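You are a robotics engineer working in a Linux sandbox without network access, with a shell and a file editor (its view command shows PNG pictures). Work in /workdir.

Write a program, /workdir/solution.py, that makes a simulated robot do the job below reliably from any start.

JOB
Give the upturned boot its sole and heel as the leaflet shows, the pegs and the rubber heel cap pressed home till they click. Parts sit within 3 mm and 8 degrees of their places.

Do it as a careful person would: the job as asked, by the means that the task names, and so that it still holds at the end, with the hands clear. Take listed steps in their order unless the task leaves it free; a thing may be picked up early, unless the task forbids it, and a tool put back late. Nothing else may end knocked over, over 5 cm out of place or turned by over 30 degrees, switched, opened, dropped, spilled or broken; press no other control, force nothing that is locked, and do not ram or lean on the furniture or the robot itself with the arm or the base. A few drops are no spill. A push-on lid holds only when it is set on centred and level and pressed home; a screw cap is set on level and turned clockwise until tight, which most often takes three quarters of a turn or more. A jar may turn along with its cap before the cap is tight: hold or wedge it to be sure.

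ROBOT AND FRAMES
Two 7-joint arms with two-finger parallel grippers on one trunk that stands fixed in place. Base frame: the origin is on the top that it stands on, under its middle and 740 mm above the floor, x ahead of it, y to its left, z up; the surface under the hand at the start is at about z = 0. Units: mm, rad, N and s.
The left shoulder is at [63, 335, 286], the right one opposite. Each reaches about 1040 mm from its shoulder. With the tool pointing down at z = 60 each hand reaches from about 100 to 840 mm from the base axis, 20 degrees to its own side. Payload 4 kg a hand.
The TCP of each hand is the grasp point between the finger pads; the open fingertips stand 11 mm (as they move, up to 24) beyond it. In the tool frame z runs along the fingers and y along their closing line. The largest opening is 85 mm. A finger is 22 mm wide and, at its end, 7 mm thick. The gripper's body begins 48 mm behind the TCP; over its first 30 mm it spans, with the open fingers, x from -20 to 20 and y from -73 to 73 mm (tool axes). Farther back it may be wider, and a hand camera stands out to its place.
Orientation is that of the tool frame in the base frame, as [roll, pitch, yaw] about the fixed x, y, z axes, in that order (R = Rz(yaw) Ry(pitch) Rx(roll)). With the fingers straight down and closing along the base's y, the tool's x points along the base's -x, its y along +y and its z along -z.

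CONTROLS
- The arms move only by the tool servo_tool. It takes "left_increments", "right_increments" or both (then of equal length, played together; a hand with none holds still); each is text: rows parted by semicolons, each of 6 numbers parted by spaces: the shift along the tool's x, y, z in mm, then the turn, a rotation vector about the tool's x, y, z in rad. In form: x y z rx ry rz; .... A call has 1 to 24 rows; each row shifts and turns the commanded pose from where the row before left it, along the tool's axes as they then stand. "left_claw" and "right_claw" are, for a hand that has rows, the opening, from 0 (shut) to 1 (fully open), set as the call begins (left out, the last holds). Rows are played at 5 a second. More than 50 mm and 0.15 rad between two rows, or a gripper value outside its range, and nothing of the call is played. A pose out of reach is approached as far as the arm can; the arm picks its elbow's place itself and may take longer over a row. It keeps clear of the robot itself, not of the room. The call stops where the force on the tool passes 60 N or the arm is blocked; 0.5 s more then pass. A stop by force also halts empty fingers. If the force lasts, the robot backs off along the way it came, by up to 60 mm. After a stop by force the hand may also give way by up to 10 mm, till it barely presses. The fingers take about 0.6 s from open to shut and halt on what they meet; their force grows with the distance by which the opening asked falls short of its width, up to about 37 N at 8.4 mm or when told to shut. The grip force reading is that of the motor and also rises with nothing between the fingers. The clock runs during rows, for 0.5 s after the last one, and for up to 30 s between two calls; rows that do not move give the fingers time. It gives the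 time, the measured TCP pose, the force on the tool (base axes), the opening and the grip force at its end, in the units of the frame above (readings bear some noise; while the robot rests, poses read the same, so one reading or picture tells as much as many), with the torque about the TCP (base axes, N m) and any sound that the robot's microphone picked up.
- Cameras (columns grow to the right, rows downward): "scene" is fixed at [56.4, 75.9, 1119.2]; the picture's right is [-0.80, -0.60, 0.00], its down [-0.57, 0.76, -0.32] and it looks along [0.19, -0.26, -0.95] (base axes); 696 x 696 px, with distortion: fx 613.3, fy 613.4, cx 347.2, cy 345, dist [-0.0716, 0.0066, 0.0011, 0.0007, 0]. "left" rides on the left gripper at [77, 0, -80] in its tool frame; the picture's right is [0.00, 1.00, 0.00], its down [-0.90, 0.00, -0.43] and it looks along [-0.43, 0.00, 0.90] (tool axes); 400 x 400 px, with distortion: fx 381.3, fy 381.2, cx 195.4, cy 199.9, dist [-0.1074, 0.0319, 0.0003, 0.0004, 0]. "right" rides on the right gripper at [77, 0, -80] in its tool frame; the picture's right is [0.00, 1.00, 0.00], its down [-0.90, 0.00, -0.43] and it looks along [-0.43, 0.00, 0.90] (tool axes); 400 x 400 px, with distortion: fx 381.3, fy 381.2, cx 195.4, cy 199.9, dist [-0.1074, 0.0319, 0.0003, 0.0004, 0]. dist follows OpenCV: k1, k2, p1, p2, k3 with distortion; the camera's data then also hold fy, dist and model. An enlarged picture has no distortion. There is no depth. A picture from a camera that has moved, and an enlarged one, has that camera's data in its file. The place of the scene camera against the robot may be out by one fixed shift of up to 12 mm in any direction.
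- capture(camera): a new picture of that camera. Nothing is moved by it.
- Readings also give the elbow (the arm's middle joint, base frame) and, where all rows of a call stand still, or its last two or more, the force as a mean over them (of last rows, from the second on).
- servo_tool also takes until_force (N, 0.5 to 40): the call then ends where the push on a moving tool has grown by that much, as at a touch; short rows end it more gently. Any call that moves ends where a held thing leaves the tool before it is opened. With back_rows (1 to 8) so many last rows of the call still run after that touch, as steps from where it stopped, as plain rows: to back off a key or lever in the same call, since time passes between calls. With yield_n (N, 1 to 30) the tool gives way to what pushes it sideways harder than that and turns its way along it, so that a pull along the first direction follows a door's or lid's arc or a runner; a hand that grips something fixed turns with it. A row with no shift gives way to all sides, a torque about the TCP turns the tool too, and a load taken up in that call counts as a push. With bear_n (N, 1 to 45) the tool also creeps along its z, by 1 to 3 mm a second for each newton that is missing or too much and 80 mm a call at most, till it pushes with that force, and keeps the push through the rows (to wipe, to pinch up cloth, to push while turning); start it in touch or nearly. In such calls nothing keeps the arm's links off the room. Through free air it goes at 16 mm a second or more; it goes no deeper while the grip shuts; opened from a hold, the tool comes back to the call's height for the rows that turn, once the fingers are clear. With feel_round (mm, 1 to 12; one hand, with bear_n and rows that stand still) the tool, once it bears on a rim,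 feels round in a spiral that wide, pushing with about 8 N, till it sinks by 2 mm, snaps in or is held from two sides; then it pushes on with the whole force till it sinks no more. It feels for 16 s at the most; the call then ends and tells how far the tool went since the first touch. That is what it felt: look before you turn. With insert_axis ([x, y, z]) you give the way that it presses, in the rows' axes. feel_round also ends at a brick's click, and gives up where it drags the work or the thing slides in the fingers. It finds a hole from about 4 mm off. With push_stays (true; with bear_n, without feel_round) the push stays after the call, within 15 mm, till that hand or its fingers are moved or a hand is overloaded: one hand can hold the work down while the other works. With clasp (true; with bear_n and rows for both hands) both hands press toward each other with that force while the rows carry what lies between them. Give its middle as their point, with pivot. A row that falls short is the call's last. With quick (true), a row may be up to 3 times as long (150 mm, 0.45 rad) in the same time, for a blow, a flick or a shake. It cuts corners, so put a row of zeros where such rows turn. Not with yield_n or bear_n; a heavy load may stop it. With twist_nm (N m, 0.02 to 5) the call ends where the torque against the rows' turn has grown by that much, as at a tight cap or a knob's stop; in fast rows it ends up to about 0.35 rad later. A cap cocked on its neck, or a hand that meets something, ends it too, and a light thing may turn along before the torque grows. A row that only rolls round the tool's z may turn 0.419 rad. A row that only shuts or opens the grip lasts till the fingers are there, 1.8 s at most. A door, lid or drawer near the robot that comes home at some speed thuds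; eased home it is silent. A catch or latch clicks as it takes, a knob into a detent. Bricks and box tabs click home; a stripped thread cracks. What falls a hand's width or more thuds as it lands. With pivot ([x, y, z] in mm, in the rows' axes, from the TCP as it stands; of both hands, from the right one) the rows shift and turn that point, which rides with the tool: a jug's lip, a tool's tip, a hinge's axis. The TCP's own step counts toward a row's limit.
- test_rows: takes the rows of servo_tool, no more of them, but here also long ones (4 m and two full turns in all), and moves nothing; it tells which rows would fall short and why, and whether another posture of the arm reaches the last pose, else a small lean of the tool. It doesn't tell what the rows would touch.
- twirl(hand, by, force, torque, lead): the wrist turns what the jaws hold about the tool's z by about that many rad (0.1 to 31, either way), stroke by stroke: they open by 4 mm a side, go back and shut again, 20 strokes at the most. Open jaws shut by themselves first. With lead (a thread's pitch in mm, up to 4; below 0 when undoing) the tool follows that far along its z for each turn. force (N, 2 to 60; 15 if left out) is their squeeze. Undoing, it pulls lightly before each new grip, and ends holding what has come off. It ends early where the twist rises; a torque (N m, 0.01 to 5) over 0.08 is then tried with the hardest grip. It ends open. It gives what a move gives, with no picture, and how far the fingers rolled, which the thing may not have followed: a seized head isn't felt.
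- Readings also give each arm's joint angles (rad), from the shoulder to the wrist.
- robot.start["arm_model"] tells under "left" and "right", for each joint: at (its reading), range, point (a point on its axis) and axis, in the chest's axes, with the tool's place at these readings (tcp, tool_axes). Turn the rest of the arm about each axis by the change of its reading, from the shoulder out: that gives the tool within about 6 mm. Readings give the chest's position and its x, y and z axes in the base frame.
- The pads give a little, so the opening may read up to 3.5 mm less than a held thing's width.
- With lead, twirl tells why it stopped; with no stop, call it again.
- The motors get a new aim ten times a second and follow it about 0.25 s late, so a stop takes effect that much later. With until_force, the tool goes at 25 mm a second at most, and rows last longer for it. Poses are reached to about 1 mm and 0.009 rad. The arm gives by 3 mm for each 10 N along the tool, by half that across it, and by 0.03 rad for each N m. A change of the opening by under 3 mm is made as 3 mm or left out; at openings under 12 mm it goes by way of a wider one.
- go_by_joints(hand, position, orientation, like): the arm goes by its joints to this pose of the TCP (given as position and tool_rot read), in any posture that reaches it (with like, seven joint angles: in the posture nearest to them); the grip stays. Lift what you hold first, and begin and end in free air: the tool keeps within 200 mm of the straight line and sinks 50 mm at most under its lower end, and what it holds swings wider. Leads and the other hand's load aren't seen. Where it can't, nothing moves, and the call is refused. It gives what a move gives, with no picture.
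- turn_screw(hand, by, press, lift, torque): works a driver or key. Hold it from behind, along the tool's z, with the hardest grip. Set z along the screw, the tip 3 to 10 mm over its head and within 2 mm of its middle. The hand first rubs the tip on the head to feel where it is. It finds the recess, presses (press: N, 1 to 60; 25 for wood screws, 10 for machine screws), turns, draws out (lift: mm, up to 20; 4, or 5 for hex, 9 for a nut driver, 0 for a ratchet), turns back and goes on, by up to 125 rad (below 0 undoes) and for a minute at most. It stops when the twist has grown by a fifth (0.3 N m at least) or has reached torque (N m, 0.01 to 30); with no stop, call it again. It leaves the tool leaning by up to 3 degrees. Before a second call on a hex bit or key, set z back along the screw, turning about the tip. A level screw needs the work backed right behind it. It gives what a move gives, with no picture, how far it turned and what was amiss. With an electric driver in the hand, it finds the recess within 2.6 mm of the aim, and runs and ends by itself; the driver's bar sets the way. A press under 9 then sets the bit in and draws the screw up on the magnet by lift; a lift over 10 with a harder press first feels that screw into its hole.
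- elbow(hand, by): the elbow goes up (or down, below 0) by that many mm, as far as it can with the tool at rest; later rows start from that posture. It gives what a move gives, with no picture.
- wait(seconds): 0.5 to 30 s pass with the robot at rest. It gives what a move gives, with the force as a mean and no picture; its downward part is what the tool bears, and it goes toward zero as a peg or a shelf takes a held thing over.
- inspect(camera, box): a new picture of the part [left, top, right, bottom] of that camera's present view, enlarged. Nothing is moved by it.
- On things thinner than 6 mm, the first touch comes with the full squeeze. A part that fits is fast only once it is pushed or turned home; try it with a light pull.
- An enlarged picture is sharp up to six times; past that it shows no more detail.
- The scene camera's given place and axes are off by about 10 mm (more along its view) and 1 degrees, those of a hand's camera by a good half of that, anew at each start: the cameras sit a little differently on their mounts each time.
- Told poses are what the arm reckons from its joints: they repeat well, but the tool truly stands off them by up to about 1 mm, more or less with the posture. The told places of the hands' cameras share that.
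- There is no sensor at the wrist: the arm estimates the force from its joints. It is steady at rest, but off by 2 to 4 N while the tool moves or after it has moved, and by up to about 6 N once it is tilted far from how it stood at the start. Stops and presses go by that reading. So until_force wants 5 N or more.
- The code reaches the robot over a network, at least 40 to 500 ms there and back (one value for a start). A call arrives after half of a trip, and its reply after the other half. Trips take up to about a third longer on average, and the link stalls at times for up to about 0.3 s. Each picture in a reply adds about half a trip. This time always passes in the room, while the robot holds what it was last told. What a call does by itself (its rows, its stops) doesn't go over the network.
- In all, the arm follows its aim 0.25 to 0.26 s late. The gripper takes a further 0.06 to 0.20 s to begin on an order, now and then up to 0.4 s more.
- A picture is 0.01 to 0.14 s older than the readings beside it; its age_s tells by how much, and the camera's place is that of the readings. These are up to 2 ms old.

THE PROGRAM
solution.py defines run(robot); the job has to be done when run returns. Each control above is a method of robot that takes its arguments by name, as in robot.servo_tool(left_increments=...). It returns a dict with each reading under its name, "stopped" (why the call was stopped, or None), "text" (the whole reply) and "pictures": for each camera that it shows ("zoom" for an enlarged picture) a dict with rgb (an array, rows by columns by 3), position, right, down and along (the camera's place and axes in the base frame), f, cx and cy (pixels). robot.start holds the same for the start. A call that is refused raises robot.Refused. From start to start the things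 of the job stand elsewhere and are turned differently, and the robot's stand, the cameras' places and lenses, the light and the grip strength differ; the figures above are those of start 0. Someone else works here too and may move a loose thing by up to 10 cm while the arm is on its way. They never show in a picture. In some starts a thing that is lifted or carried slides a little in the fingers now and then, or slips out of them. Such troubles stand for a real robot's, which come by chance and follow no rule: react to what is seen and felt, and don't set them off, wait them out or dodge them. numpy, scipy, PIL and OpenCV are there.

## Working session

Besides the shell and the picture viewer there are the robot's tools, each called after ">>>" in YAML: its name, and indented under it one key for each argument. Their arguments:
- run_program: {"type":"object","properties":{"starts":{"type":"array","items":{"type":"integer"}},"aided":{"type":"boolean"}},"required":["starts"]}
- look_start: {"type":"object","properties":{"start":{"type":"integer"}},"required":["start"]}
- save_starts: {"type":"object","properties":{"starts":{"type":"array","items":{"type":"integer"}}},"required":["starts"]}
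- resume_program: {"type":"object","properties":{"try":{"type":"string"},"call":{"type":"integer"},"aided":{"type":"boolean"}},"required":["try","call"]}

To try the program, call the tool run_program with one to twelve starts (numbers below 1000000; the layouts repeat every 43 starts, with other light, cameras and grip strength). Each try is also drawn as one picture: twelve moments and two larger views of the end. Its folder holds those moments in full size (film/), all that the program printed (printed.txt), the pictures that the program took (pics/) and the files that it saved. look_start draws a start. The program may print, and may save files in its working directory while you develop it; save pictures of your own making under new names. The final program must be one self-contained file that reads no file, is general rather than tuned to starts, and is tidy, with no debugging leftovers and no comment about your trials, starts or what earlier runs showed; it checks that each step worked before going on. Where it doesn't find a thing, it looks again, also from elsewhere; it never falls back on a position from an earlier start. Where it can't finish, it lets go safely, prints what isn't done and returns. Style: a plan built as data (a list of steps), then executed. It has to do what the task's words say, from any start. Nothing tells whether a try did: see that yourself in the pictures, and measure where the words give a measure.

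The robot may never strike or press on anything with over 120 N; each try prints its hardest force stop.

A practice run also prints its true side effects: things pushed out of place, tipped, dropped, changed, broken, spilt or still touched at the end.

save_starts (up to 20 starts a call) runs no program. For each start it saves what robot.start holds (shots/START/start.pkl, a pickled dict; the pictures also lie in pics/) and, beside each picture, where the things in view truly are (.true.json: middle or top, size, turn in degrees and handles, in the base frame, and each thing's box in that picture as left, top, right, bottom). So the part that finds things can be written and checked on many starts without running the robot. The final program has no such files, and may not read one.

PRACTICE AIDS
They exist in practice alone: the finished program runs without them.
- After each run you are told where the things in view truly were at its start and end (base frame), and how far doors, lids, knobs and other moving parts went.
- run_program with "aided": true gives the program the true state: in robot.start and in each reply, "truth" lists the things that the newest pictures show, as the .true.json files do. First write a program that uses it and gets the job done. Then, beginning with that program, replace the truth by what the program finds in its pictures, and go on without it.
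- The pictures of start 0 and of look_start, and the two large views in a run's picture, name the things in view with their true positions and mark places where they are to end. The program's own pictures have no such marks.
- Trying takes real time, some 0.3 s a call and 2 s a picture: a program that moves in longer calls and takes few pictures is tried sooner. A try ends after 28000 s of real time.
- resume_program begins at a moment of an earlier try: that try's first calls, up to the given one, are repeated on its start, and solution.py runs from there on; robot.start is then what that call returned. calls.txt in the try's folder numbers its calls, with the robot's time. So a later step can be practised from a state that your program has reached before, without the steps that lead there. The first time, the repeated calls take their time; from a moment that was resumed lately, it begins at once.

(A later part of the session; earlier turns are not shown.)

```bash
cd /workdir; cat dev/p4_motion.py
```

```text
# -------------------------------------------------------------------------------------------------------------- room

CLUTTER = 42.0          # nothing loose on the table stands higher
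LEAFLET_WIDTH, LEAFLET_DEPTH, LEAFLET_HEIGHT = 420.0, 193.0, 265.0
PAPER = Colour(0.23, 0.08, 0.7, 0.09, 0.3)


class Room:
    """The obstacles: the robot's own stand, the boot, the leaflet, and walls wherever no table top has been seen."""

    def __init__(self, shoulders):
        self.shoulders = shoulders
        self.boot = self.leaflet = self.walls = None
        self.pegs = []
        self.table = np.array([shoulder[:2] + offset for shoulder in shoulders for offset in ([90, 90], [0, 110])] * 9)
        self.paper_edge = np.empty((0, 2))
        self.space = None

    def note(self, picture):
        """Takes in where a picture shows bare table, and where white paper borders on it."""
        table = np.uint8(picture.table())
        if table.mean() > 0.04:
            sparse = np.zeros(table.shape, bool)
            sparse[::5, ::5] = True
            bare = cv2.erode(table, np.ones((5, 5))) > 0
            border = (cv2.dilate(np.uint8(bare), np.ones((15, 15))) > 0) & (picture.likeness(PAPER) > 0.5)
            self.table = np.vstack([self.table, picture.ground(bare & sparse)[:, :2]])
            self.paper_edge = np.vstack([self.paper_edge, picture.ground(border)[:, :2]])
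        cells = np.uint8(np.histogram2d(*self.table.T, [np.arange(-900, 901, 10)] * 2)[0] > 0)
        self.space = 10 * cv2.distanceTransform(cv2.morphologyEx(cells, cv2.MORPH_CLOSE, np.ones((3, 3))), cv2.DIST_L2, 3)
        if self.boot is not None:
            ahead = heading(self.boot) + np.pi / 2
            angles = ahead + np.arange(-20, 115, 5) * DEGREE
            normals = np.c_[np.cos(angles), np.sin(angles)]
            self.leaflet = self.find_leaflet(ahead) or self.leaflet
            offsets = np.sort(self.table @ normals.T, axis=0)[-8]
            if self.leaflet is not None:
                frame, right, left = self.leaflet
                back = apply(frame, (LEAFLET_DEPTH - 20, (right + left) / 2, 0))
                offsets = np.maximum(offsets, normals @ back[:2])
            self.walls = normals, offsets

    def find_leaflet(self, ahead):
        """The frame of the leaflet's lower edge, which is the first long white edge behind the boot, and its ends."""
        lines = []
        for yaw in ahead + np.arange(-25, 26) * DEGREE:
            frame = move(*self.boot[:2, 3], yaw=yaw)
            depth, side = ((self.paper_edge - frame[:2, 3]) @ frame[:2, :2]).T
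            cells = np.histogram2d(depth, side, [np.arange(100, 480, 4), np.arange(-700, 500, 10)])[0] > 0
            runs = (cells[1:] | cells[:-1]).sum(1)
            lines += [(104 + 4 * index, run, frame) for index, run in enumerate(runs) if run >= 13]
        if not lines:
            return None
        nearest = min(line[0] for line in lines)
        depth, _, frame = max((line for line in lines if line[0] < nearest + 110), key=lambda line: line[1])
        frame = frame @ move(x=depth)
        depth, side = ((self.paper_edge - frame[:2, 3]) @ frame[:2, :2]).T
        first, middle, last = np.percentile(side[np.abs(depth) < 5], [3, 50, 97])
        depth, side = ((self.table - frame[:2, 3]) @ frame[:2, :2]).T
        beside = side[(depth > 25) & (depth < 70)]
        right = max(beside[beside < middle].max(initial=-np.inf), min(last - LEAFLET_WIDTH, first) - 10)
        left = min(beside[beside > middle].min(initial=np.inf), max(first + LEAFLET_WIDTH, last) + 10)
        return frame, right, left

    def free_space(self, points):
        """How far the bare table reaches round the places under some points."""
        cells = np.clip((points[..., :2] + 900) // 10, 0, len(self.space) - 1).astype(int)
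        return self.space[cells[..., 0], cells[..., 1]]

    def bears(self, points, overhang):
        """Whether a loose thing can lie where these points are: on the table, a board or, with some overhang, the boot."""
        middle, lowest = points.mean(0), points[:, 2].min()
        if lowest < CLUTTER:
            table = cv2.convexHull(np.float32(self.table))
            return self.body_distance(middle[None])[0] > -10 and cv2.pointPolygonTest(table, tuple(middle[:2]), True) > -25
        over_boot = cv2.pointPolygonTest(np.float32(BOOT.outline), tuple(apply(inverse(self.boot), middle)[:2]), True)
        return over_boot > -overhang and lowest < SEAT_HEIGHT + PEG_TOP + 12

    def boot_distance(self, points):
        if self.boot is None:
            return points[:, 2] - 200
        local = apply(inverse(self.boot), points)
        distances = [box_distance(local, (-25, -55, -150), (144, 55, -131)),
                     box_distance(local, (-17, -32, -150), (80, 32, -1)),
                     box_distance(local, (60, -34, -45), (174, 35, 4))]
        distances += [rod_distance(local, (*hole, 0), (*hole, PEG_TOP - 2)) - PEG_RADIUS for hole in self.pegs]
        return np.min(distances, axis=0)

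    def leaflet_distance(self, points):
        if self.leaflet is None:
            return points[:, 2] - LEAFLET_HEIGHT - 10
        frame, right, left = self.leaflet
        x, y, z = apply(inverse(frame), points).T
        face = (z * LEAFLET_DEPTH - x * LEAFLET_HEIGHT) / np.hypot(LEAFLET_DEPTH, LEAFLET_HEIGHT)
        return np.max([face, z - LEAFLET_HEIGHT, right - y, y - left], axis=0) - 10

    def body_distance(self, points):
        """How far points are from the boot and from the robot's own stand."""
        distances = [rod_distance(points, (0, 0, 0), (0, 0, 70)) - 55,
                     box_distance(points, (-120, -42, 80), (62, 42, 135)),
                     rod_distance(points, (0, 0, 100), (-60, 0, 1100)) - 40]
        distances += [rod_distance(points, shoulder * [1, 1, 0], shoulder) - 76 for shoulder in self.shoulders]
        return np.min(distances + [self.boot_distance(points)] * (self.boot is not None), axis=0)

    def distance(self, points):
        """How far points are from the nearest obstacle."""
        distances = [self.body_distance(points), self.boot_distance(points), self.leaflet_distance(points)]
        if self.walls is not None:
            normals, offsets = self.walls
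            distances.append((offsets - points[:, :2] @ normals.T).min(1))
        return np.min(distances, axis=0)


# -------------------------------------------------------------------------------------------------------------- arms

FULL_OPENING = 85.0
CRUISE = 270.0          # height of the TCP on longer ways
Stop = namedtuple("Stop", "tool angles")


class Trouble(Exception):
    """Something did not go as meant; the step in hand has to start over."""


class Refusal(Trouble):
    """The robot did not move."""


class Linkage:
    """The joints of one arm."""

    def __init__(self, model, chest):
        self.zero, (self.low, self.high) = np.array(model["at"]), np.array(model["range"]).T
        self.points, self.axes = np.array(model["point"]) + chest, unit(model["axis"])
        self.tool = pose(Rotation.from_matrix(np.transpose(model["tool_axes"])).as_matrix(), model["tcp"] + chest)
        self.shoulder = np.r_[self.points[0, :2], self.points[1, 2]]

    def forward(self, angles):
        """The tool's pose, and a point on and the axis of each joint."""
        rotation, shift = np.eye(3), np.zeros(3)
        points, axes = np.empty((7, 3)), np.empty((7, 3))
        for i in range(7):
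            points[i], axes[i] = rotation @ self.points[i] + shift, rotation @ self.axes[i]
            rotation = turn(axes[i] * (angles[i] - self.zero[i])) @ rotation
            shift = points[i] - rotation @ self.points[i]
        return pose(rotation, shift) @ self.tool, points, axes

    def solve(self, target):
        """Joint angles that reach a pose with the elbow up and some room left in every joint, or None."""
        wrist = target[:3, 3] - 360 * target[:3, 2] - self.shoulder
        angles = np.array([np.sign(self.axes[0, 2]) * np.arctan2(wrist[1], wrist[0]), 0.6, 0, 1.7, 0, 0.84, 0])
        tool, _, axes = self.forward(angles)
        angles[6] = np.arctan2(np.cross(tool[:3, 0], target[:3, 0]) @ axes[6], tool[:3, 0] @ target[:3, 0])
        spare = np.array([0.1, 0.1, 0.1, 0.06, 0.1, 0.08, 0.2])
        low, high, pull = self.low + spare, self.high - spare, np.array([0, 0, 1e-3, 0, 3e-4, 0, 0])
        low[3] = 0.25
        for _ in range(40):
            angles = np.clip(angles, low, high)
            tool, points, axes = self.forward(angles)
            error = np.r_[(target[:3, 3] - tool[:3, 3]) / 300, cv2.Rodrigues(target[:3, :3] @ tool[:3, :3].T)[0][:, 0]]
            slopes = np.c_[np.cross(axes, tool[:3, 3] - points) / 300, axes].T
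            stiffness, drive = slopes.T @ slopes + np.diag(pull + 2e-4), slopes.T @ error - pull * angles
            step = np.linalg.solve(stiffness, drive)
            free = ~((angles <= low) & (step < 0) | (angles >= high) & (step > 0))
            step[:] = 0
            step[free] = np.linalg.solve(stiffness[np.ix_(free, free)], drive[free])
            if np.abs(step).max() < 1e-3:
                break
            angles = angles + step * min(1, 0.4 / np.abs(step).max())
        return np.clip(angles, low, high) if length(error) < 0.006 else None


def hand_balls(width):
    """Balls (x, y, z, radius) that fill a hand at an opening: the ends of its pads, its fingers, then its body."""
    half, tip = width / 2, fingertip(width)
    balls = [(x, side * (half + 4), tip - 4, 4) for x in (-7, 0, 7) for side in (1, -1)]
    for side in (1, -1):
        balls += [(x, side * (half + 7), tip - back, 7) for x in (-5, 5) for back in (13, 24)]
        balls += [(0, side * (half + 13), tip - 40, 17), (0, side * (32 + half / 2), -62, 21)]
    balls += [(0, 0, -72, 26), (0, 0, -112, 42), (0, 0, -160, 44), (0, 0, -210, 45), (0, 0, -260, 48)]
    balls += [(83, 0, -95, 24), (52, 0, -110, 20), (58, 25, -153, 27), (58, -25, -153, 27), (-42, 0, -97, 27)]
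    return np.array(balls, float)


PAD_BALLS, FINGER_BALLS = 6, 18
NO_BALLS = np.empty((0, 4))


def placed(frame, balls):
    return np.c_[apply(frame, balls[:, :3]), balls[:, 3]]


class Arm:
    """One arm with its hand and camera."""

    def __init__(self, robot, name):
        self.robot, self.name, self.lens = robot, name, Lens()
        self.linkage = Linkage(robot.start["arm_model"][name], np.array(robot.start["chest position"]))
        self.room = self.other = None
        self.read(robot.start)
        self.aim = self.tool
        self.clicked = False            # whether something was heard to snap in, and not to pop out again
        self.load = NO_BALLS            # balls that fill what the hand carries
        self.barred = []                # joint angles that the arm has failed to reach
        self.chance = np.random.default_rng(0)
        self.first_view = Picture(robot.start["pictures"][name], self.lens, self.tool, self.width)
        self.told_mount = inverse(self.tool) @ self.first_view.told        # it differs a little from picture to picture

    def read(self, reply):
        def reading(key):
            return np.array(reply[f"{self.name}_{key}"])

        self.tool = pose(Rotation.from_euler("xyz", reading("tool_rot")).as_matrix(), reading("position"))
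        self.angles, self.width, self.grip_force = reading("joint angles"), float(reading("width")), reading("grip_force")

    @property
    def mount(self):
        return self.told_mount @ self.lens.error

    def balls(self, angles, width, tool=None, loaded=True):
        """Balls that fill the hand, its load and the arm."""
        reckoned, joints, _ = self.linkage.forward(angles)
        links = np.vstack([np.linspace(joints[1], joints[3], 8)[3:], np.linspace(joints[3], joints[5], 7)[1:],
                           [(2 * joints[5] + joints[6]) / 3]])
        hand = placed(reckoned if tool is None else tool, np.vstack([hand_balls(width), self.load[:len(self.load) * loaded]]))
        return np.vstack([hand, np.c_[links, np.full(len(links), 56)]])

    def gaps(self, balls, floor=CLUTTER, alone=False):
        """The gaps between each ball and the room, a level floor and, unless alone, the other arm."""
        gaps = [self.room.distance(balls[:, :3]), balls[:, 2] - floor]
        if not alone:
            other = self.other.balls(self.other.angles, self.other.width)
            gaps.append((length(balls[:, None, :3] - other[:, :3]) - other[:, 3] - 20).min(1))
        return gaps - balls[:, 3]

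    def solve(self, target):
        angles = self.linkage.solve(target)
        return None if angles is None or any(np.abs(angles - other).max() < 0.15 for other in self.barred) else angles

    def posture(self, target, margin=12):
        """Joint angles for a pose in free air, or None."""
        angles = self.solve(target)
        width = self.width if len(self.load) else FULL_OPENING
        return angles if angles is not None and self.gaps(self.balls(angles, width)).min() > margin else None

    def way_clear(self, start, end, least):
        """Whether the arm keeps some gaps while its joints go straight from one posture to another."""
        postures = np.linspace(start, end, int(np.abs(end - start)[:6].sum() / 0.06 + abs(end - start)[6] / 0.2) + 3)
        way = np.array([self.linkage.forward(angles)[0][:3, 3] for angles in postures])
        if rod_distance(way, way[0], way[-1] + 1e-3).max() > 180 or way[:, 2].min() < min(way[[0, -1], 2]) - 40:
            return False
        return abs(end[0] - start[0]) < 1.7 and all(np.all(self.gaps(self.balls(angles, self.width)) > least)
                                                    for offset in (2, 0, 1, 3) for angles in postures[offset::4])

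    def route(self, target):
        """Stops by which the arm gets to a target without touching anything, or None.

        Ways grow from both ends, first straight up and then at random, until two of them can be joined.
        """
        ends = Stop(self.aim, self.angles), Stop(target, self.solve(target))
        if ends[1].angles is None:
            return None
        least = np.minimum(np.minimum(*[self.gaps(self.balls(end.angles, self.width)) for end in ends]) - 3, 10)
        if self.way_clear(self.angles, ends[1].angles, least):
            return ends[1:]
        trees, chance = [[[end]] for end in ends], self.chance
        for trial in range(160):
            own, others = trees[trial % 2], trees[1 - trial % 2]
            way = own[chance.integers(len(own)) * (trial > 5)]
            if trial < 6:
                tool = raised(way[-1].tool, max(CRUISE + 80 * (trial // 2 - 1) - way[-1].tool[2, 3], 30))
            else:
                tool = way[-1].tool @ nudge(gap(way[-1].tool, others[0][0].tool) * chance.uniform(-0.1, 0.4))
                tool = move(*chance.normal(20 * UP, 60)) @ tool @ move(yaw=chance.normal(0, 0.5))
            stop = Stop(tool, self.solve(tool))
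            if stop.angles is not None and self.way_clear(way[-1].angles, stop.angles, least):
                own.append(way + [stop])
                for other in sorted(others, key=lambda other: (len(other) > 1) * length(other[-1].angles - stop.angles))[:3]:
                    if self.way_clear(stop.angles, other[-1].angles, least):
                        return (own[-1] + other[::-1])[::1 - 2 * (trial % 2)][1:]
        return None

    def call(self, control, **arguments):
        try:
            reply = getattr(self.robot, control)(**arguments)
        except self.robot.Refused as refusal:
            raise Refusal(f"the {self.name} arm refused a move: {refusal}") from None
        self.read(reply)
        heard = str(reply.get("heard"))
        self.clicked = "snap" in heard or self.clicked and "pop" not in heard
        return reply

    def swing(self, stop):
        """Goes to a stop by the joints. Tells whether the robot agreed to."""
        try:
            reply = self.call("go_by_joints", hand=self.name, position=stop.tool[:3, 3].tolist(),
                              orientation=roll_pitch_yaw(stop.tool).tolist(), like=stop.angles.tolist())
        except Refusal:
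            return False
        self.aim = self.tool if reply["stopped"] else stop.tool
        if reply["stopped"]:
            raise Trouble(f"the {self.name} arm was stopped on its way: {reply['stopped']}")
        return True

    def reach(self, target):
        """Goes to a pose round the obstacles. Tells whether a way was found.

        A swing that is refused is made in short ones, or else in straight moves.
        """
        route = self.route(target)
        for stop in route or ():
            if not self.swing(stop):
                self.barred.append(stop.angles)
                postures = np.linspace(self.angles, stop.angles, int(np.abs(stop.angles - self.angles).max() / 0.4) + 2)
                for hop in [Stop(self.linkage.forward(angles)[0], angles) for angles in postures[1:-1]] + [stop]:
                    if not self.swing(hop):
                        self.glide(hop.tool)
                    if np.abs(self.angles - hop.angles).max() > 0.4:
                        raise Trouble(f"the {self.name} arm took another posture than was planned")
                self.barred.pop()
        return route is not None

    def travel(self, target):
        if not any(self.reach(target) for _ in range(5)):
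            raise Trouble(f"the {self.name} arm has no free way")

    def line(self, target, step=15.0, rest=0, opening=None, **options):
        """Moves the tool straight to a pose, then rests for some rows. Gives the reply."""
        start, way = self.aim, gap(self.aim, target)
        count = int(np.ceil(max(min(length(way[:3]) / step, 24 - rest), length(way[3:]) / 0.1) - 1e-6))
        poses = [start @ nudge(way * i / count) for i in range(count)] + [target] * (1 + max(rest, count == 0))
        rows = [" ".join(f"{value:.5f}" for value in gap(*pair)) for pair in zip(poses, poses[1:])]
        options[f"{self.name}_increments"] = ";".join(rows)
        if opening is not None:
            options[f"{self.name}_claw"] = min(opening / FULL_OPENING, 1.0)
        reply = self.call("servo_tool", **options)
        self.aim = self.tool if reply["stopped"] else target
        if "now lies on" in str(reply["stopped"]) and count:
            self.aim = start @ nudge(way * (gap(start, self.tool)[:3] @ way[:3]) / (way[:3] @ way[:3]))
        return reply

    def glide(self, target, step=15.0, **options):
        """A straight move that must meet nothing. Where it ends off its target, the rest is made up once."""
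        for tolerance in (2, 5):
            reply = self.line(target, step, **options)
            if reply["stopped"]:
                raise Trouble(f"the {self.name} hand was stopped on its way: {reply['stopped']}")
            if length(gap(self.tool, target)[:3]) < tolerance:
                return
            self.aim = self.tool
        self.barred.append(self.angles)
        raise Trouble(f"the {self.name} hand did not get where it was sent")

    def open(self, width):
        return self.line(self.aim, opening=width, rest=4)

    def look(self, points=None):
        """A picture by the hand's camera: the whole view, or enlarged round some points."""
        data = None
        if points is not None:
            edge, local = len(self.first_view.rgb), apply(inverse(self.tool @ self.mount), points)
            pixels = np.clip(local[:, :2] / np.maximum(local[:, 2:], 1) * self.first_view.focal + self.first_view.centre, 0, edge)
            side = int(max(np.ptp(pixels, axis=0).max() + 16, edge / 6))
            if side < 0.85 * edge:
                corner = np.clip((pixels.min(0) + pixels.max(0) - side) / 2, 0, edge - side).astype(int)
                data = self.robot.inspect(camera=self.name, box=np.r_[corner, corner + side].tolist())["pictures"]["zoom"]
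        data = data or self.robot.capture(camera=self.name)["pictures"][self.name]
        self.told_mount = inverse(self.tool) @ camera_pose(data)
        screens = self.other.balls(self.other.angles, self.other.width), self.room.body_distance
        return Picture(data, self.lens, self.tool, self.width, *screens)

    def viewpoint(self, point, distance, yaw, pitch):
        """The tool's pose from which the camera looks at a point."""
        rotation = downward(yaw, pitch)[:3, :3]
        return pose(rotation, point - rotation @ apply(self.mount, distance * UP))

    def sees(self, tool, point):
        eye = (tool @ self.mount)[:3, 3]
        return self.room.distance(np.linspace(point, eye, 20)[3:]).min() > -5

    def view(self, point, distance, pitches=(20, 0, 40, -20, 55), unlike=UP):
        """Takes the camera to the handiest place from which it has a point in view, and not along a given line of
        sight. Tells whether there is one."""
        choices = []
        for (rank, pitch), yaw in product(enumerate(pitches), heading(self.aim) + np.arange(12) * np.pi / 6):
            tool = self.viewpoint(point, distance, yaw, pitch * DEGREE)
            new = (tool @ self.mount)[:3, 2] @ unlike < np.cos(28 * DEGREE)
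            angles = self.posture(tool) if new and self.sees(tool, point) else None
            if angles is not None:
                choices.append((np.abs(angles - self.angles).max() + 0.3 * abs(angles[6]) + 1.5 * rank, tool))
        for _, tool in sorted(choices, key=first)[:6]:
            if self.reach(tool):
                if self.width < FULL_OPENING - 5:
                    self.open(FULL_OPENING)
                return True
        return False
```

```bash
cd /workdir; cat dev/sl.sh dev/lg.sh; ls runs | tail -5; dev/sl.sh 081_start136 0 200 | head -150
```

```text
#!/bin/sh
# short log: sl.sh RUN from to
cut -c1-200 /workdir/runs/$1/log.txt | sed -E "s/ +/ /g; s/err \[[^]]*\]//; s/\{'until_force': ([0-9]+).0\}/u\1/; s/\{'opening': ([0-9.]+)\}/o\1/; s/stopped in row [0-9]+ \([a-z ]+\): the/STOP/" | grep -vE " o85| route " | awk '/ fit/{n++; if(n>3){last=$0; next}} !/ fit/{if(n>3)print "  ..." last; n=0} {print}' | cut -c1-125 | sed -n "${2:-1},${3:-80}p"
#!/bin/sh
# lg.sh RUN_startN 'step regex' [max lines]
awk -v p="$2" '/^STEP/{on=($0~p)} on' /workdir/runs/$1/log.txt | sed -e 's/stopped in row/row/; s/(right hand)//; s/(left hand)//; s/; the commanded pose.*line, as[a-z ]*//; s/; the commanded pose is now the measured one//; s/the force on the tool changed by as much as was asked/FORCE/; s/  */ /g; s/{.until_force.: \([0-9]*\).0}/u\1/' | cut -c1-${4:-210} | head -${3:-60}
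078_start135
079_start136
080_start130
081_start136
082_start130sed: -e expression #1, char 6: invalid usage of line address 0
```

```bash
cd /workdir; cat dev/p5_job.py dev/p6_parts.py; cat dev/x_debug.py
```

```text
# --------------------------------------------------------------------------------------------------------- workbench

SURVEY = [("left", move(400, 130, 470) @ downward(0, 10 * DEGREE)),
          ("right", move(310, -280, 470) @ downward(0, 20 * DEGREE)),
          ("left", move(330, 230, 470) @ downward(-90 * DEGREE, 12 * DEGREE)),
          ("right", move(330, -120, 470) @ downward(0, 10 * DEGREE)),
          ("left", move(250, 100, 470) @ downward(40 * DEGREE, 20 * DEGREE)),
          ("right", move(300, -60, 470) @ downward(60 * DEGREE, 25 * DEGREE))]
# Yaw against the arm's own direction, pitch and distance of the views by which a camera is trued on the boot: three of
# the far ones first, then the near ones, which are like those at work.
FAR_VIEWS = [(0, 25, 300), (0, -5, 220), (-75, 45, 240), (0, 50, 240), (75, 25, 220), (-40, 30, 240), (40, 0, 240)]
NEAR_VIEWS = [(-140, 0, 150), (-90, 25, 160), (-45, 0, 145), (0, 30, 160), (45, 0, 145), (90, 25, 160), (140, 0, 150)]
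TABLE_GRID = np.array(list(product(np.arange(-240.0, 640, 80), np.arange(-680.0, 700, 80), [10.0])))
VIEW_DOUBT = doubt(0.3, 0.3, 0.3, 0.002, 0.002, 0.002)      # between two poses of an arm


class Bench:
    """The two arms and what they know of the table."""

    def __init__(self, robot):
        self.robot = robot
        self.left, self.right = Arm(robot, "left"), Arm(robot, "right")
        self.arms = {"left": self.left, "right": self.right}
        self.room = Room([self.left.linkage.shoulder, self.right.linkage.shoulder])
        for arm, other in ((self.left, self.right), (self.right, self.left)):
            arm.room, arm.other = self.room, other
        self.boots = {}         # the boot's pose as each arm measures it
        self.overviews = []
        self.unseen = TABLE_GRID
        self.searched = []      # where the part that is being looked for is not
        self.active = self.right

    def take_in(self, picture):
        """Learns the boot's place and the room's bounds from a wide picture, and keeps it for finding parts."""
        picture.lens.learn_hue(picture)
        self.overviews.append(picture)
        if self.room.boot is None:
            for hint in spot(BOOT, picture, SEAT_HEIGHT + 5, count=1):
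                found = fit(BOOT, [picture], hint.pose, doubt(10, 10, 10, 0.01, 0.01, 0.1), 6)
                if hint.score > 0.55 and found.support > 0.7:
                    self.room.boot = found.pose
        self.room.note(picture)
        clear, inside = picture.sample(cv2.erode(picture.clear, np.ones((25, 25)), borderValue=0), TABLE_GRID[:, None])
        rays = np.linspace(TABLE_GRID, picture.camera[:3, 3], 16)[1:]
        unhidden = self.room.body_distance(rays.reshape(-1, 3)).reshape(15, -1).min(0) > 0
        seen = TABLE_GRID[(clear[:, 0] > 0.9) & inside[:, 0] & unhidden]
        self.unseen = self.unseen[length(self.unseen[:, None] - seen).min(1, initial=99) > 1]
        return picture

    def explore(self, near):
        """Looks at the nearest stretch of table that has not been seen lately. Tells whether there was one."""
        places = self.unseen[self.room.distance(self.unseen) > -25]
        if len(places):
            nearest = places[np.argmin(length(places - near))]
            self.unseen = self.unseen[length(self.unseen - nearest) > 90]
            arm = self.view(places[length(places - nearest) < 170].mean(0), 380) or self.view(nearest, 300)
            if arm:
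                self.take_in(arm.look())
        return len(places) > 0

    def survey(self):
        """Looks over the table from high up. Tells whether the boot and the leaflet were found."""
        for arm in self.arms.values():
            arm.lens.learn_hue(arm.first_view)
        for index, (name, tool) in enumerate(SURVEY):
            arm = self.arms[name]
            if index < 3 or self.room.leaflet is None:
                if not arm.reach(tool):
                    self.make_way(arm, tool[:3, 3])
                    arm.travel(tool)
                self.take_in(arm.look())
        for arm in self.arms.values():
            self.room.note(arm.first_view)
        return self.room.leaflet is not None

    def make_way(self, arm, *places):
        """Parks the other arm well away from the places where an arm is going to work."""
        self.active, idle = arm, arm.other

        def distance(angles):
            balls = idle.balls(angles, idle.width)
            rods = [(place * [1, 1, 0], place * [1, 1, 0] + 700 * UP) for place in places]
            rods += [(top, arm.linkage.shoulder + 400 * UP) for _, top in rods]
            return min(np.min(rod_distance(balls[:, :3], *rod) - balls[:, 3]) for rod in rods)

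        choices = [(min(distance(idle.angles), 260), None)]
        for yaw, (reach, height, pitch) in product(np.arange(-120, 121, 15), ((270, 330, 0), (400, 400, 10), (380, 660, 40))):
            tool = move(*idle.linkage.shoulder[:2], height, yaw=yaw * DEGREE) @ move(reach) @ downward(0, pitch * DEGREE)
            angles = idle.posture(tool, 25) if choices[0][0] < 240 else None
            if angles is not None:
                choices.append((min(distance(angles), 260) - 12 * np.abs(angles - idle.angles).max() - 10, tool))
        for _, tool in sorted(choices, key=lambda choice: -choice[0]):
            if tool is None or idle.reach(tool):
                return

    def view(self, point, distance, arms=None):
        """Brings a camera to look at a point. Gives its arm, or None."""
        def effort(arm):
            return abs(length(point[:2] - arm.linkage.shoulder[:2]) - 350) + 120 * (arm is not self.active)

        for arm in sorted(arms or self.arms.values(), key=effort):
            self.make_way(arm, point)
            if arm.view(point, distance):
                return arm
        return None

    def true_camera(self, arm):
        """Measures the boot from several sides, which tells both its pose and how the camera sits on the hand."""
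        boot, sightings = self.room.boot, []
        self.make_way(arm, boot[:3, 3], apply(boot, 2 * BOOT.middle))
        outward = np.arctan2(*(boot[:2, 3] - arm.linkage.shoulder[:2])[::-1])
        for view in FAR_VIEWS + NEAR_VIEWS:
            near, (yaw, pitch, distance) = view in NEAR_VIEWS, view
            middle = apply(boot, (40, 0, 0) if near else BOOT.middle)
            tool = arm.viewpoint(middle, distance, outward + yaw * DEGREE, pitch * DEGREE)
            if near != (len(sightings) >= 3) or arm.posture(tool) is None or not arm.reach(tool):
                continue
            picture = arm.look()
            hints = [] if near else spot(BOOT, picture, middle[2], middle, 30, count=1)
            guess, spread = hints[0].pose if hints else boot, 3 if near else 10
            found = fit(BOOT, [picture], guess, doubt(spread, spread, spread, 0.03, 0.03, 0.05), 4 if near else 6)
            if found.support > 0.75:
                sightings.append((picture.told, inverse(picture.camera) @ found.pose, found.doubt + VIEW_DOUBT))
                boot, arm.lens.error = reconcile(sightings, boot)
                self.room.boot = boot
        self.boots[arm.name] = boot
        return len(sightings) >= 5


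def reconcile(sightings, boot):
    """The pose of the level boot and the error of the camera's mount that agree best with sightings of the boot."""
    about = move(*BOOT.middle)

    def unpack(values):
        return move(*values[:3], yaw=values[3]), nudge(values[4:])

    def misfits(values):
        frame, error = unpack(values)
        parts = [np.linalg.solve(np.linalg.cholesky(spread), gap(told @ error @ seen @ about, frame @ about))
                 for told, seen, spread in sightings]
        return np.concatenate(parts + [values[4:] / np.repeat([6, 0.01], 3), [(values[2] - SEAT_HEIGHT) / 0.7]])

    start = np.r_[boot[:3, 3], heading(boot), np.zeros(6)]
    return unpack(least_squares(misfits, start, x_scale=[1, 1, 1, 0.01] + [1] * 3 + [0.01] * 3).x)


# ----------------------------------------------------------------------------------------------------- finding parts

# shape is the part as it shows; side is 1 where it lies right way up and -1 where it lies upside down.
Sighting = namedtuple("Sighting", "shape side pose doubt pictures")
PEDESTAL = 17.0         # height at which the small parts are laid out
TILTS = [(0, 0), (0, 0.3), (0, -0.3), (0.3, 0), (-0.3, 0)]


def corners(shape, frame, margin):
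    """The corners of a box round a posed shape."""
    points = shape.edges(shape.middle + [300, 0, 100])[0]
    return apply(frame, list(product(*zip(points.min(0) - margin, points.max(0) + margin))))


def tilted(shape, frame, **angles):
    return frame @ move(*shape.middle, **angles) @ move(*-shape.middle)


def guesses(shape, level):
    """Poses, with their doubts, in which a plate may lie where its colour was seen."""
    if shape is PEG_BLOCK:
        yield level, doubt(5, 5, 0.3, 0.005, 0.005, 0.1)
    elif shape.arched:
        for pitch, yaw in product((0, -0.3, 0.3), (0, np.pi)):
            yield tilted(shape, level, yaw=yaw, pitch=pitch), doubt(10, 10, 15, 0.25, 0.25, 0.1)
    else:
        yield level, doubt(5, 5, 10, 0.01, 0.01, 0.1)
        for roll, pitch in TILTS:
            yield tilted(shape, level, roll=roll, pitch=pitch), doubt(5, 5, 10, 0.2, 0.2, 0.2)


def readings(shape, picture, point, radius):
    """The ways in which a loose part may lie near a point, by the colours in a picture."""
    if shape is PEG:
        for (outline, placing), spread in zip(PEG_OUTLINES, (doubt(8, 4, 4, 0.1, 0.05, 0.01), doubt(4, 4, 5, 0.01, 0.01, 0.01))):
            for hint in spot(outline, picture, point[2] + outline.top - 10, point, radius):
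                yield from [Sighting(PEG, 1, hint.pose @ placing, spread, [])] * (hint.score > 0.3)
    else:
        for side in (1, -1) if shape.arched else (1,):
            model = shape if side > 0 else shape.reshaped(1, side)
            for hint in spot(model, picture, point[2], point, radius, count=2):
                if hint.score > 0.3:
                    yield from (Sighting(model, side, *guess, []) for guess in guesses(model, hint.pose))


def recognise(room, shape, picture, point, radius):
    """The reading of a picture that its edges bear out best, or None. The likelier readings come first."""
    best, support = None, 0.7
    for reading in readings(shape, picture, point, radius):
        found = fit(reading.shape, [picture], reading.pose, reading.doubt, 3 + shape.size / 30)
        overhang = shape.size / 2 if len(shape.holes) else 3
        if found.support > support and room.bears(apply(found.pose, reading.shape.inner), overhang):
            best, support = reading._replace(pose=found.pose), found.support + (0.03 if shape.arched else 0.12)
        if support > 0.93:
            break
    return best


def examine(bench, arm, shape, point):
    """Looks for a loose part near a point, and measures it in an enlarged picture. Gives the sighting or None."""
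    rough = recognise(bench.room, shape, bench.take_in(arm.look()), point, 90 if shape.arched or point[2] > 100 else 50)
    if rough is None:
        return None
    picture = arm.look(corners(rough.shape, rough.pose, 10))
    spread = rough.doubt + doubt(0, 0, 0, 0.02, 0.02, 0)
    found = fit(rough.shape, [picture], rough.pose, spread, 3)
    ray = picture.camera[:3, 3] - apply(found.pose, rough.shape.middle)
    sunk = max(2 - apply(found.pose, rough.shape.inner)[:, 2].min(), 0)
    frame = move(*sunk * ray / ray[2]) @ found.pose
    return rough._replace(pose=frame, doubt=spread, pictures=[picture]) if found.support > 0.6 else None


def second_look(arm, found):
    """A small part that has tumbled may lie at any height and slope, which takes a view from another side to tell."""
    shape, _, frame, spread, pictures = found
    middle = apply(frame, shape.middle)
    ray = unit(middle - pictures[0].camera[:3, 3])
    if shape.arched or not arm.view(middle, 190, unlike=ray):
        return found
    pictures, spread = pictures + [arm.look(corners(shape, frame, 22))], spread + doubt(0, 0, 0, 0.2, 0.2, 0)
    support = 0.6
    for (roll, pitch), depth in product(TILTS, (0, 8, -8)):
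        both = fit(shape, pictures, move(*depth * ray) @ tilted(shape, frame, roll=roll, pitch=pitch), spread, 4)
        if both.support > support:
            found, support = found._replace(pose=both.pose, doubt=spread, pictures=pictures), both.support + 0.04
        if support > 0.97:
            break
    return found


def with_side(found):
    """The sighting of a small plate that has tumbled, with the side that it shows: the shank's back has no rib, the
    cap's has holes, and a lift's outline is not quite the same on both sides."""
    shape, _, frame, spread, pictures = found
    if shape is SHANK:
        over = relief(pictures[0], frame @ move(z=2.5), 15, 4.3) < 0.02
    elif shape is CAP:
        over = relief(pictures[0], frame @ move(HOLES[0][0], 0, CAP.top), 1.5, 18) > 0.07
    elif shape in (BROWN_LIFT, CREAM_LIFT, RED_LIFT):
        right, wrong = (fit(model, pictures, frame, spread, 2).misfit for model in (shape, shape.reshaped(1, -1)))
        over = wrong < 0.85 * right
    else:
        over = False
    return found._replace(shape=shape.reshaped(1, -1), side=-1) if over else found


def leads(bench, shape, places):
    """Points where a plate may lie: the given ones, then what pictures hint at, with new pictures as they run out."""
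    height = PEDESTAL + shape.thickness if 40 < shape.size < 100 else max(shape.top, 12)
    read, faint = [], []
    yield from places
    while True:
        unread = [picture for picture in bench.overviews if picture not in read]
        if unread:
            read.append(unread[-1])
            hints = [hint for hint in spot(shape, unread[-1], height) if hint.score > 0.3]
            faint = sorted(faint + [hint for hint in hints if hint.score <= 0.6], key=lambda hint: hint.score)[-5:]
            yield from (apply(hint.pose, shape.middle) for hint in hints if hint.score > 0.6)
        elif faint:
            yield apply(faint.pop().pose, shape.middle)
        elif not bench.explore(places[0] if places else bench.room.boot[:3, 3]):
            return


def search(bench, shape, points):
    """Looks closely at one point after another until a loose part is found. Gives its sighting or None."""
    for point in points:
        new = all(shape is not sought or length(point - other) > 45 for sought, other in bench.searched)
        if new and bench.room.distance(point[None])[0] > -25:
            arm = bench.view(point, 190 + 0.55 * shape.size)
            bench.searched.append((shape, point))
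            found = arm and examine(bench, arm, shape, point)
            if found:
                return found
    return None


def above_block(points):
    return points[..., 2] > 14


def peg_in_block(bench):
    """The sighting of a peg that stands in the block, or None."""
    block = search(bench, PEG_BLOCK, leads(bench, PEG_BLOCK, []))
    if block is None:
        return None
    picture, slots = block.pictures[-1], [block.pose @ move(x, 0, 4.0) for x in (-40, 0, 40)]
    likeness = picture.likeness(PEG.colour)
    slots = [slot for slot in slots if picture.sample(likeness, apply(slot, PEG.inner[12:])[:, None])[0].mean() > 0.25]
    slot = max(slots, key=lambda slot: length(slot[:3, 3] - bench.right.linkage.shoulder), default=None)
    return None if slot is None else Sighting(PEG, 1, slot, doubt(1, 1, 0.7, 0.015, 0.015, 0.01), [])


def locate(bench, shape, places, mistakes):
    """Finds a loose part, first at the places where it was last known to be, but not where it was mistaken twice."""
    bench.searched = [(shape, place) for place in mistakes if np.sum(length(mistakes - place) < 45) > 1]
    if shape is PEG:
        found = (search(bench, PEG, places) or peg_in_block(bench)
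                 or search(bench, PEG, leads(bench, PEG_OUTLINES[0][0], places)))
    else:
        found = search(bench, shape, leads(bench, shape, places))
    if found is None:
        mistakes.clear()
        bench.unseen = TABLE_GRID
        raise Trouble("it was not found")
    return found


# ---- development harness
import warnings as _w; _w.simplefilter('ignore')
import pickle as _pk, time as _time, traceback as _tb, builtins as _bi
np.set_printoptions(linewidth=200, suppress=True, precision=2)
_log=open('log.txt','w'); _state={'t':0,'calls':0}; _sum=[]
def log(*a): _bi.print(*a,file=_log); _log.flush()
_msgs={}
def print(*a):
    log('>>>',*a); m=' '.join(map(str,a)).replace('fitting the ','').replace('was stopped on its way: stopped','stop').replace('the held thing left the tool','LEFT').replace(' (right hand)','').replace(' (left hand)','')
    if 'returned False' not in m: _msgs.setdefault(m[:64] if 'File' not in m else m[-300:],[]).append(int(_state['t']))
def show(T): return '(%.2f %.2f %.2f | %.2f %.2f %.2f)'%(*T[:3,3],*np.degrees(Rotation.from_matrix(T[:3,:3]).as_euler('xyz')))
_NAME={id(v):k for k,v in list(globals().items()) if isinstance(v,(Plate,Peg))}
_pics=[]; _fits=[]; _rooms=[]
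_pinit=Picture.__init__
def _init(self,data,lens,tool=None,width=None,*a,**k):
    _pinit(self,data,lens,tool,width,*a,**k); self.n=len(_pics)
    _pics.append(dict(data=data,tool=tool,width=width,error=lens.error.copy(),hue=lens.table_hue.copy()))
Picture.__init__=_init
_fit=fit
def fit(shape,picture,guess,guess_doubt,*a,**k):
    f=_fit(shape,picture,guess,guess_doubt,*a,**k)
    _fits.append((_NAME.get(id(shape)),[p.n for p in picture],guess,guess_doubt,tuple(f),[p.lens.error.copy() for p in picture],a[0] if a else 4))
    g=gap(guess@move(*shape.middle),f.pose@move(*shape.middle))
    log('   fit%d %s p%s %s sup %.2f moved %s'%(len(_fits)-1,_NAME.get(id(shape)),[p.n for p in picture],show(f.pose),f.support,g*[1,1,1,57.3,57.3,57.3]))
    return f
_call=Arm.call
def _c(self,control,**a):
    try: r=_call(self,control,**a)
    except Refusal as e:
        print('refused'); log('  REFUSED',e,show(self.tool),self.angles,{k:np.round(v,2) for k,v in a.items() if k in ('position','orientation','like')}); raise
    self._last=(control,a,r); _state['t']=r['t']; _state['calls']+=1; return r
Arm.call=_c
def _wrap(name):
    f=getattr(Arm,name)
    def g(self,target,*a,**k):
        try: return f(self,target,*a,**k)
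        finally:
            if hasattr(self,'_last'):
                c,aa,r=self._last; e=gap(target,self.tool)
                extra=' '.join(l for l in r['text'].split('\n') if not l.startswith(('left_','right_','left joints','right joints','chest','t:','stopped')))
                log('  %s %s t%.0f #%d %s err %s w%.1f/%.0f F%s %s %s %s'%(self.name[0],name,r['t'],_state['calls']+len(_pics)-2,target[:3,3].round(1),e*[1,1,1,57.3,57.3,57.3],self.width,r[self.name+'_grip_force'],np.round(r[self.name+'_ft_force']),{a:(round(float(b),1) if np.isscalar(b) else '') for a,b in k.items() if a!='rest'} or '',(r['stopped'] or '')[:150],extra))
    setattr(Arm,name,g)
_wrap('line'); _wrap('reach')
_route=Arm.route
def _ro(self,target):
    t=_time.time(); r=_route(self,target)
    if r is None or len(r)>3 or _time.time()-t>2: log('   route',self.name,r and len(r),'cpu %.1f'%(_time.time()-t))
    if r is None: _pk.dump((dict(vars(self.room)),{a.name:(a.aim,a.angles,a.width,a.load) for a in (self,self.other)},self.name,target),open('noroute%d.pkl'%min(len(_rooms),3),'wb')); _rooms.append(0)
    return r
Arm.route=_ro
def _dumpstate(b,name):
    st=dict(call=_state['calls']+len(_pics)-2+_state.get('offset',0),room=dict(vars(b.room)),boots=b.boots,active=b.active.name,unseen=b.unseen,
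        overviews=[(_pics[p.n]['data'],'left' if p.lens is b.left.lens else 'right',p.tool,p.width,p.clear.astype(np.float16)) for p in b.overviews],
        arms={n:dict(aim=a.aim,barred=a.barred,lens=dict(vars(a.lens))) for n,a in b.arms.items()})
    _states[name]=st; return st['call']
_states={}
_finit=Fitter.__init__
def _fi(self,bench,step):
    log('STEP',step.name,'call',_dumpstate(bench,step.name)); _finit(self,bench,step)
Fitter.__init__=_fi
def _fa(_f):
    def g(self):
        r=_f(self)
        if not r: print(self.step.name+': attempt returned False')
        return r
    return g
PLAN=[s._replace(work=_fa(s.work)) for s in PLAN]
_fin=Fitter.feel_in
def _fe(self,seat):
    p=_fin(self,seat); d=(p-seat)[:2,3]; log('  depth %.1f'%(seat[2,3]+self.step.entry-(self.arm.tool@self.held)[2,3]))
    if length(d)>0: print(self.step.name+': probe %s'%d.round(1))
    return p
Fitter.feel_in=_fe
_cg=Fitter.choose_grip
def _cgw(self):
    t=_time.time(); out=_cg(self); out and log('  grip',out[0].name,show(out[1].tool),'pitch',out[1].pitch,'cost %.1f'%out[1].cost,'side',self.found.side,'cpu %.1f'%(_time.time()-t)); return out
Fitter.choose_grip=_cgw
for _n in ('set_down','press','drag_out'):
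    def _w(self,_f=getattr(Fitter,_n),_n=_n):
        print(self.step.name+': '+_n); return _f(self)
    setattr(Fitter,_n,_w)
_se=Fitter.settle
def _sew(self):
    r=_se(self)
    if self.step.rim: print(self.step.name+': settle %s'%r)
    return r
Fitter.settle=_sew
class _Proxy:
    def __init__(s,robot,start): s._r=robot; s.start=start
    def __getattr__(s,k): return getattr(s._r,k)
def restore(robot,run,name):
    states,start=_pk.load(open(f'/workdir/runs/{run}/states.pkl','rb')); st=states[name]
    b=Bench(_Proxy(robot,start)); vars(b.room).update(st['room']); b.boots=st['boots']; b.active=b.arms[st['active']]; b.unseen=st['unseen']
    for n,a in b.arms.items():
        if n+'_position' in robot.start: a.read(robot.start)
        a.aim=st['arms'][n]['aim']; a.barred=st['arms'][n]['barred']; vars(a.lens).update(st['arms'][n]['lens'])
    for data,n,tool,width,clear in st['overviews']:
        p=Picture(data,b.arms[n].lens,tool,width); p.clear=np.float32(clear); b.overviews.append(p)
    for a in b.arms.values(): a.call('wait',seconds=0.5)
    _state['start']=start
    return b,PLAN[[s.name for s in PLAN].index(name):]
def auto(robot,*runs):
    best=[]
    for run in runs:
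        states,start=_pk.load(open(f'/workdir/runs/{run}/states.pkl','rb'))
        for name,st in states.items():
            best.append((sum(length(np.array(robot.start[n+'_position'])-st['arms'][n]['aim'][:3,3]) for n in ('left','right') if n+'_position' in robot.start),run,name))
    d,run,name=min(best); _bi.print(run,name,round(d,1))
    return restore(robot,run,name)
ATTEMPTS=10
_run=globals().get('experiment',run)
def run(robot):
    t=_time.time()
    try: _run(robot)
    except Exception: print(_tb.format_exc()[-700:])
    _pk.dump((_pics,_fits),open('debug.pkl','wb')); _pk.dump((_states,_state.get('start',dict(robot.start))),open('states.pkl','wb')); _bi.print(' | '.join('%s @%d%s'%(m,ts[0],'x%d'%len(ts) if len(ts)>1 else '') for m,ts in _msgs.items()))
```

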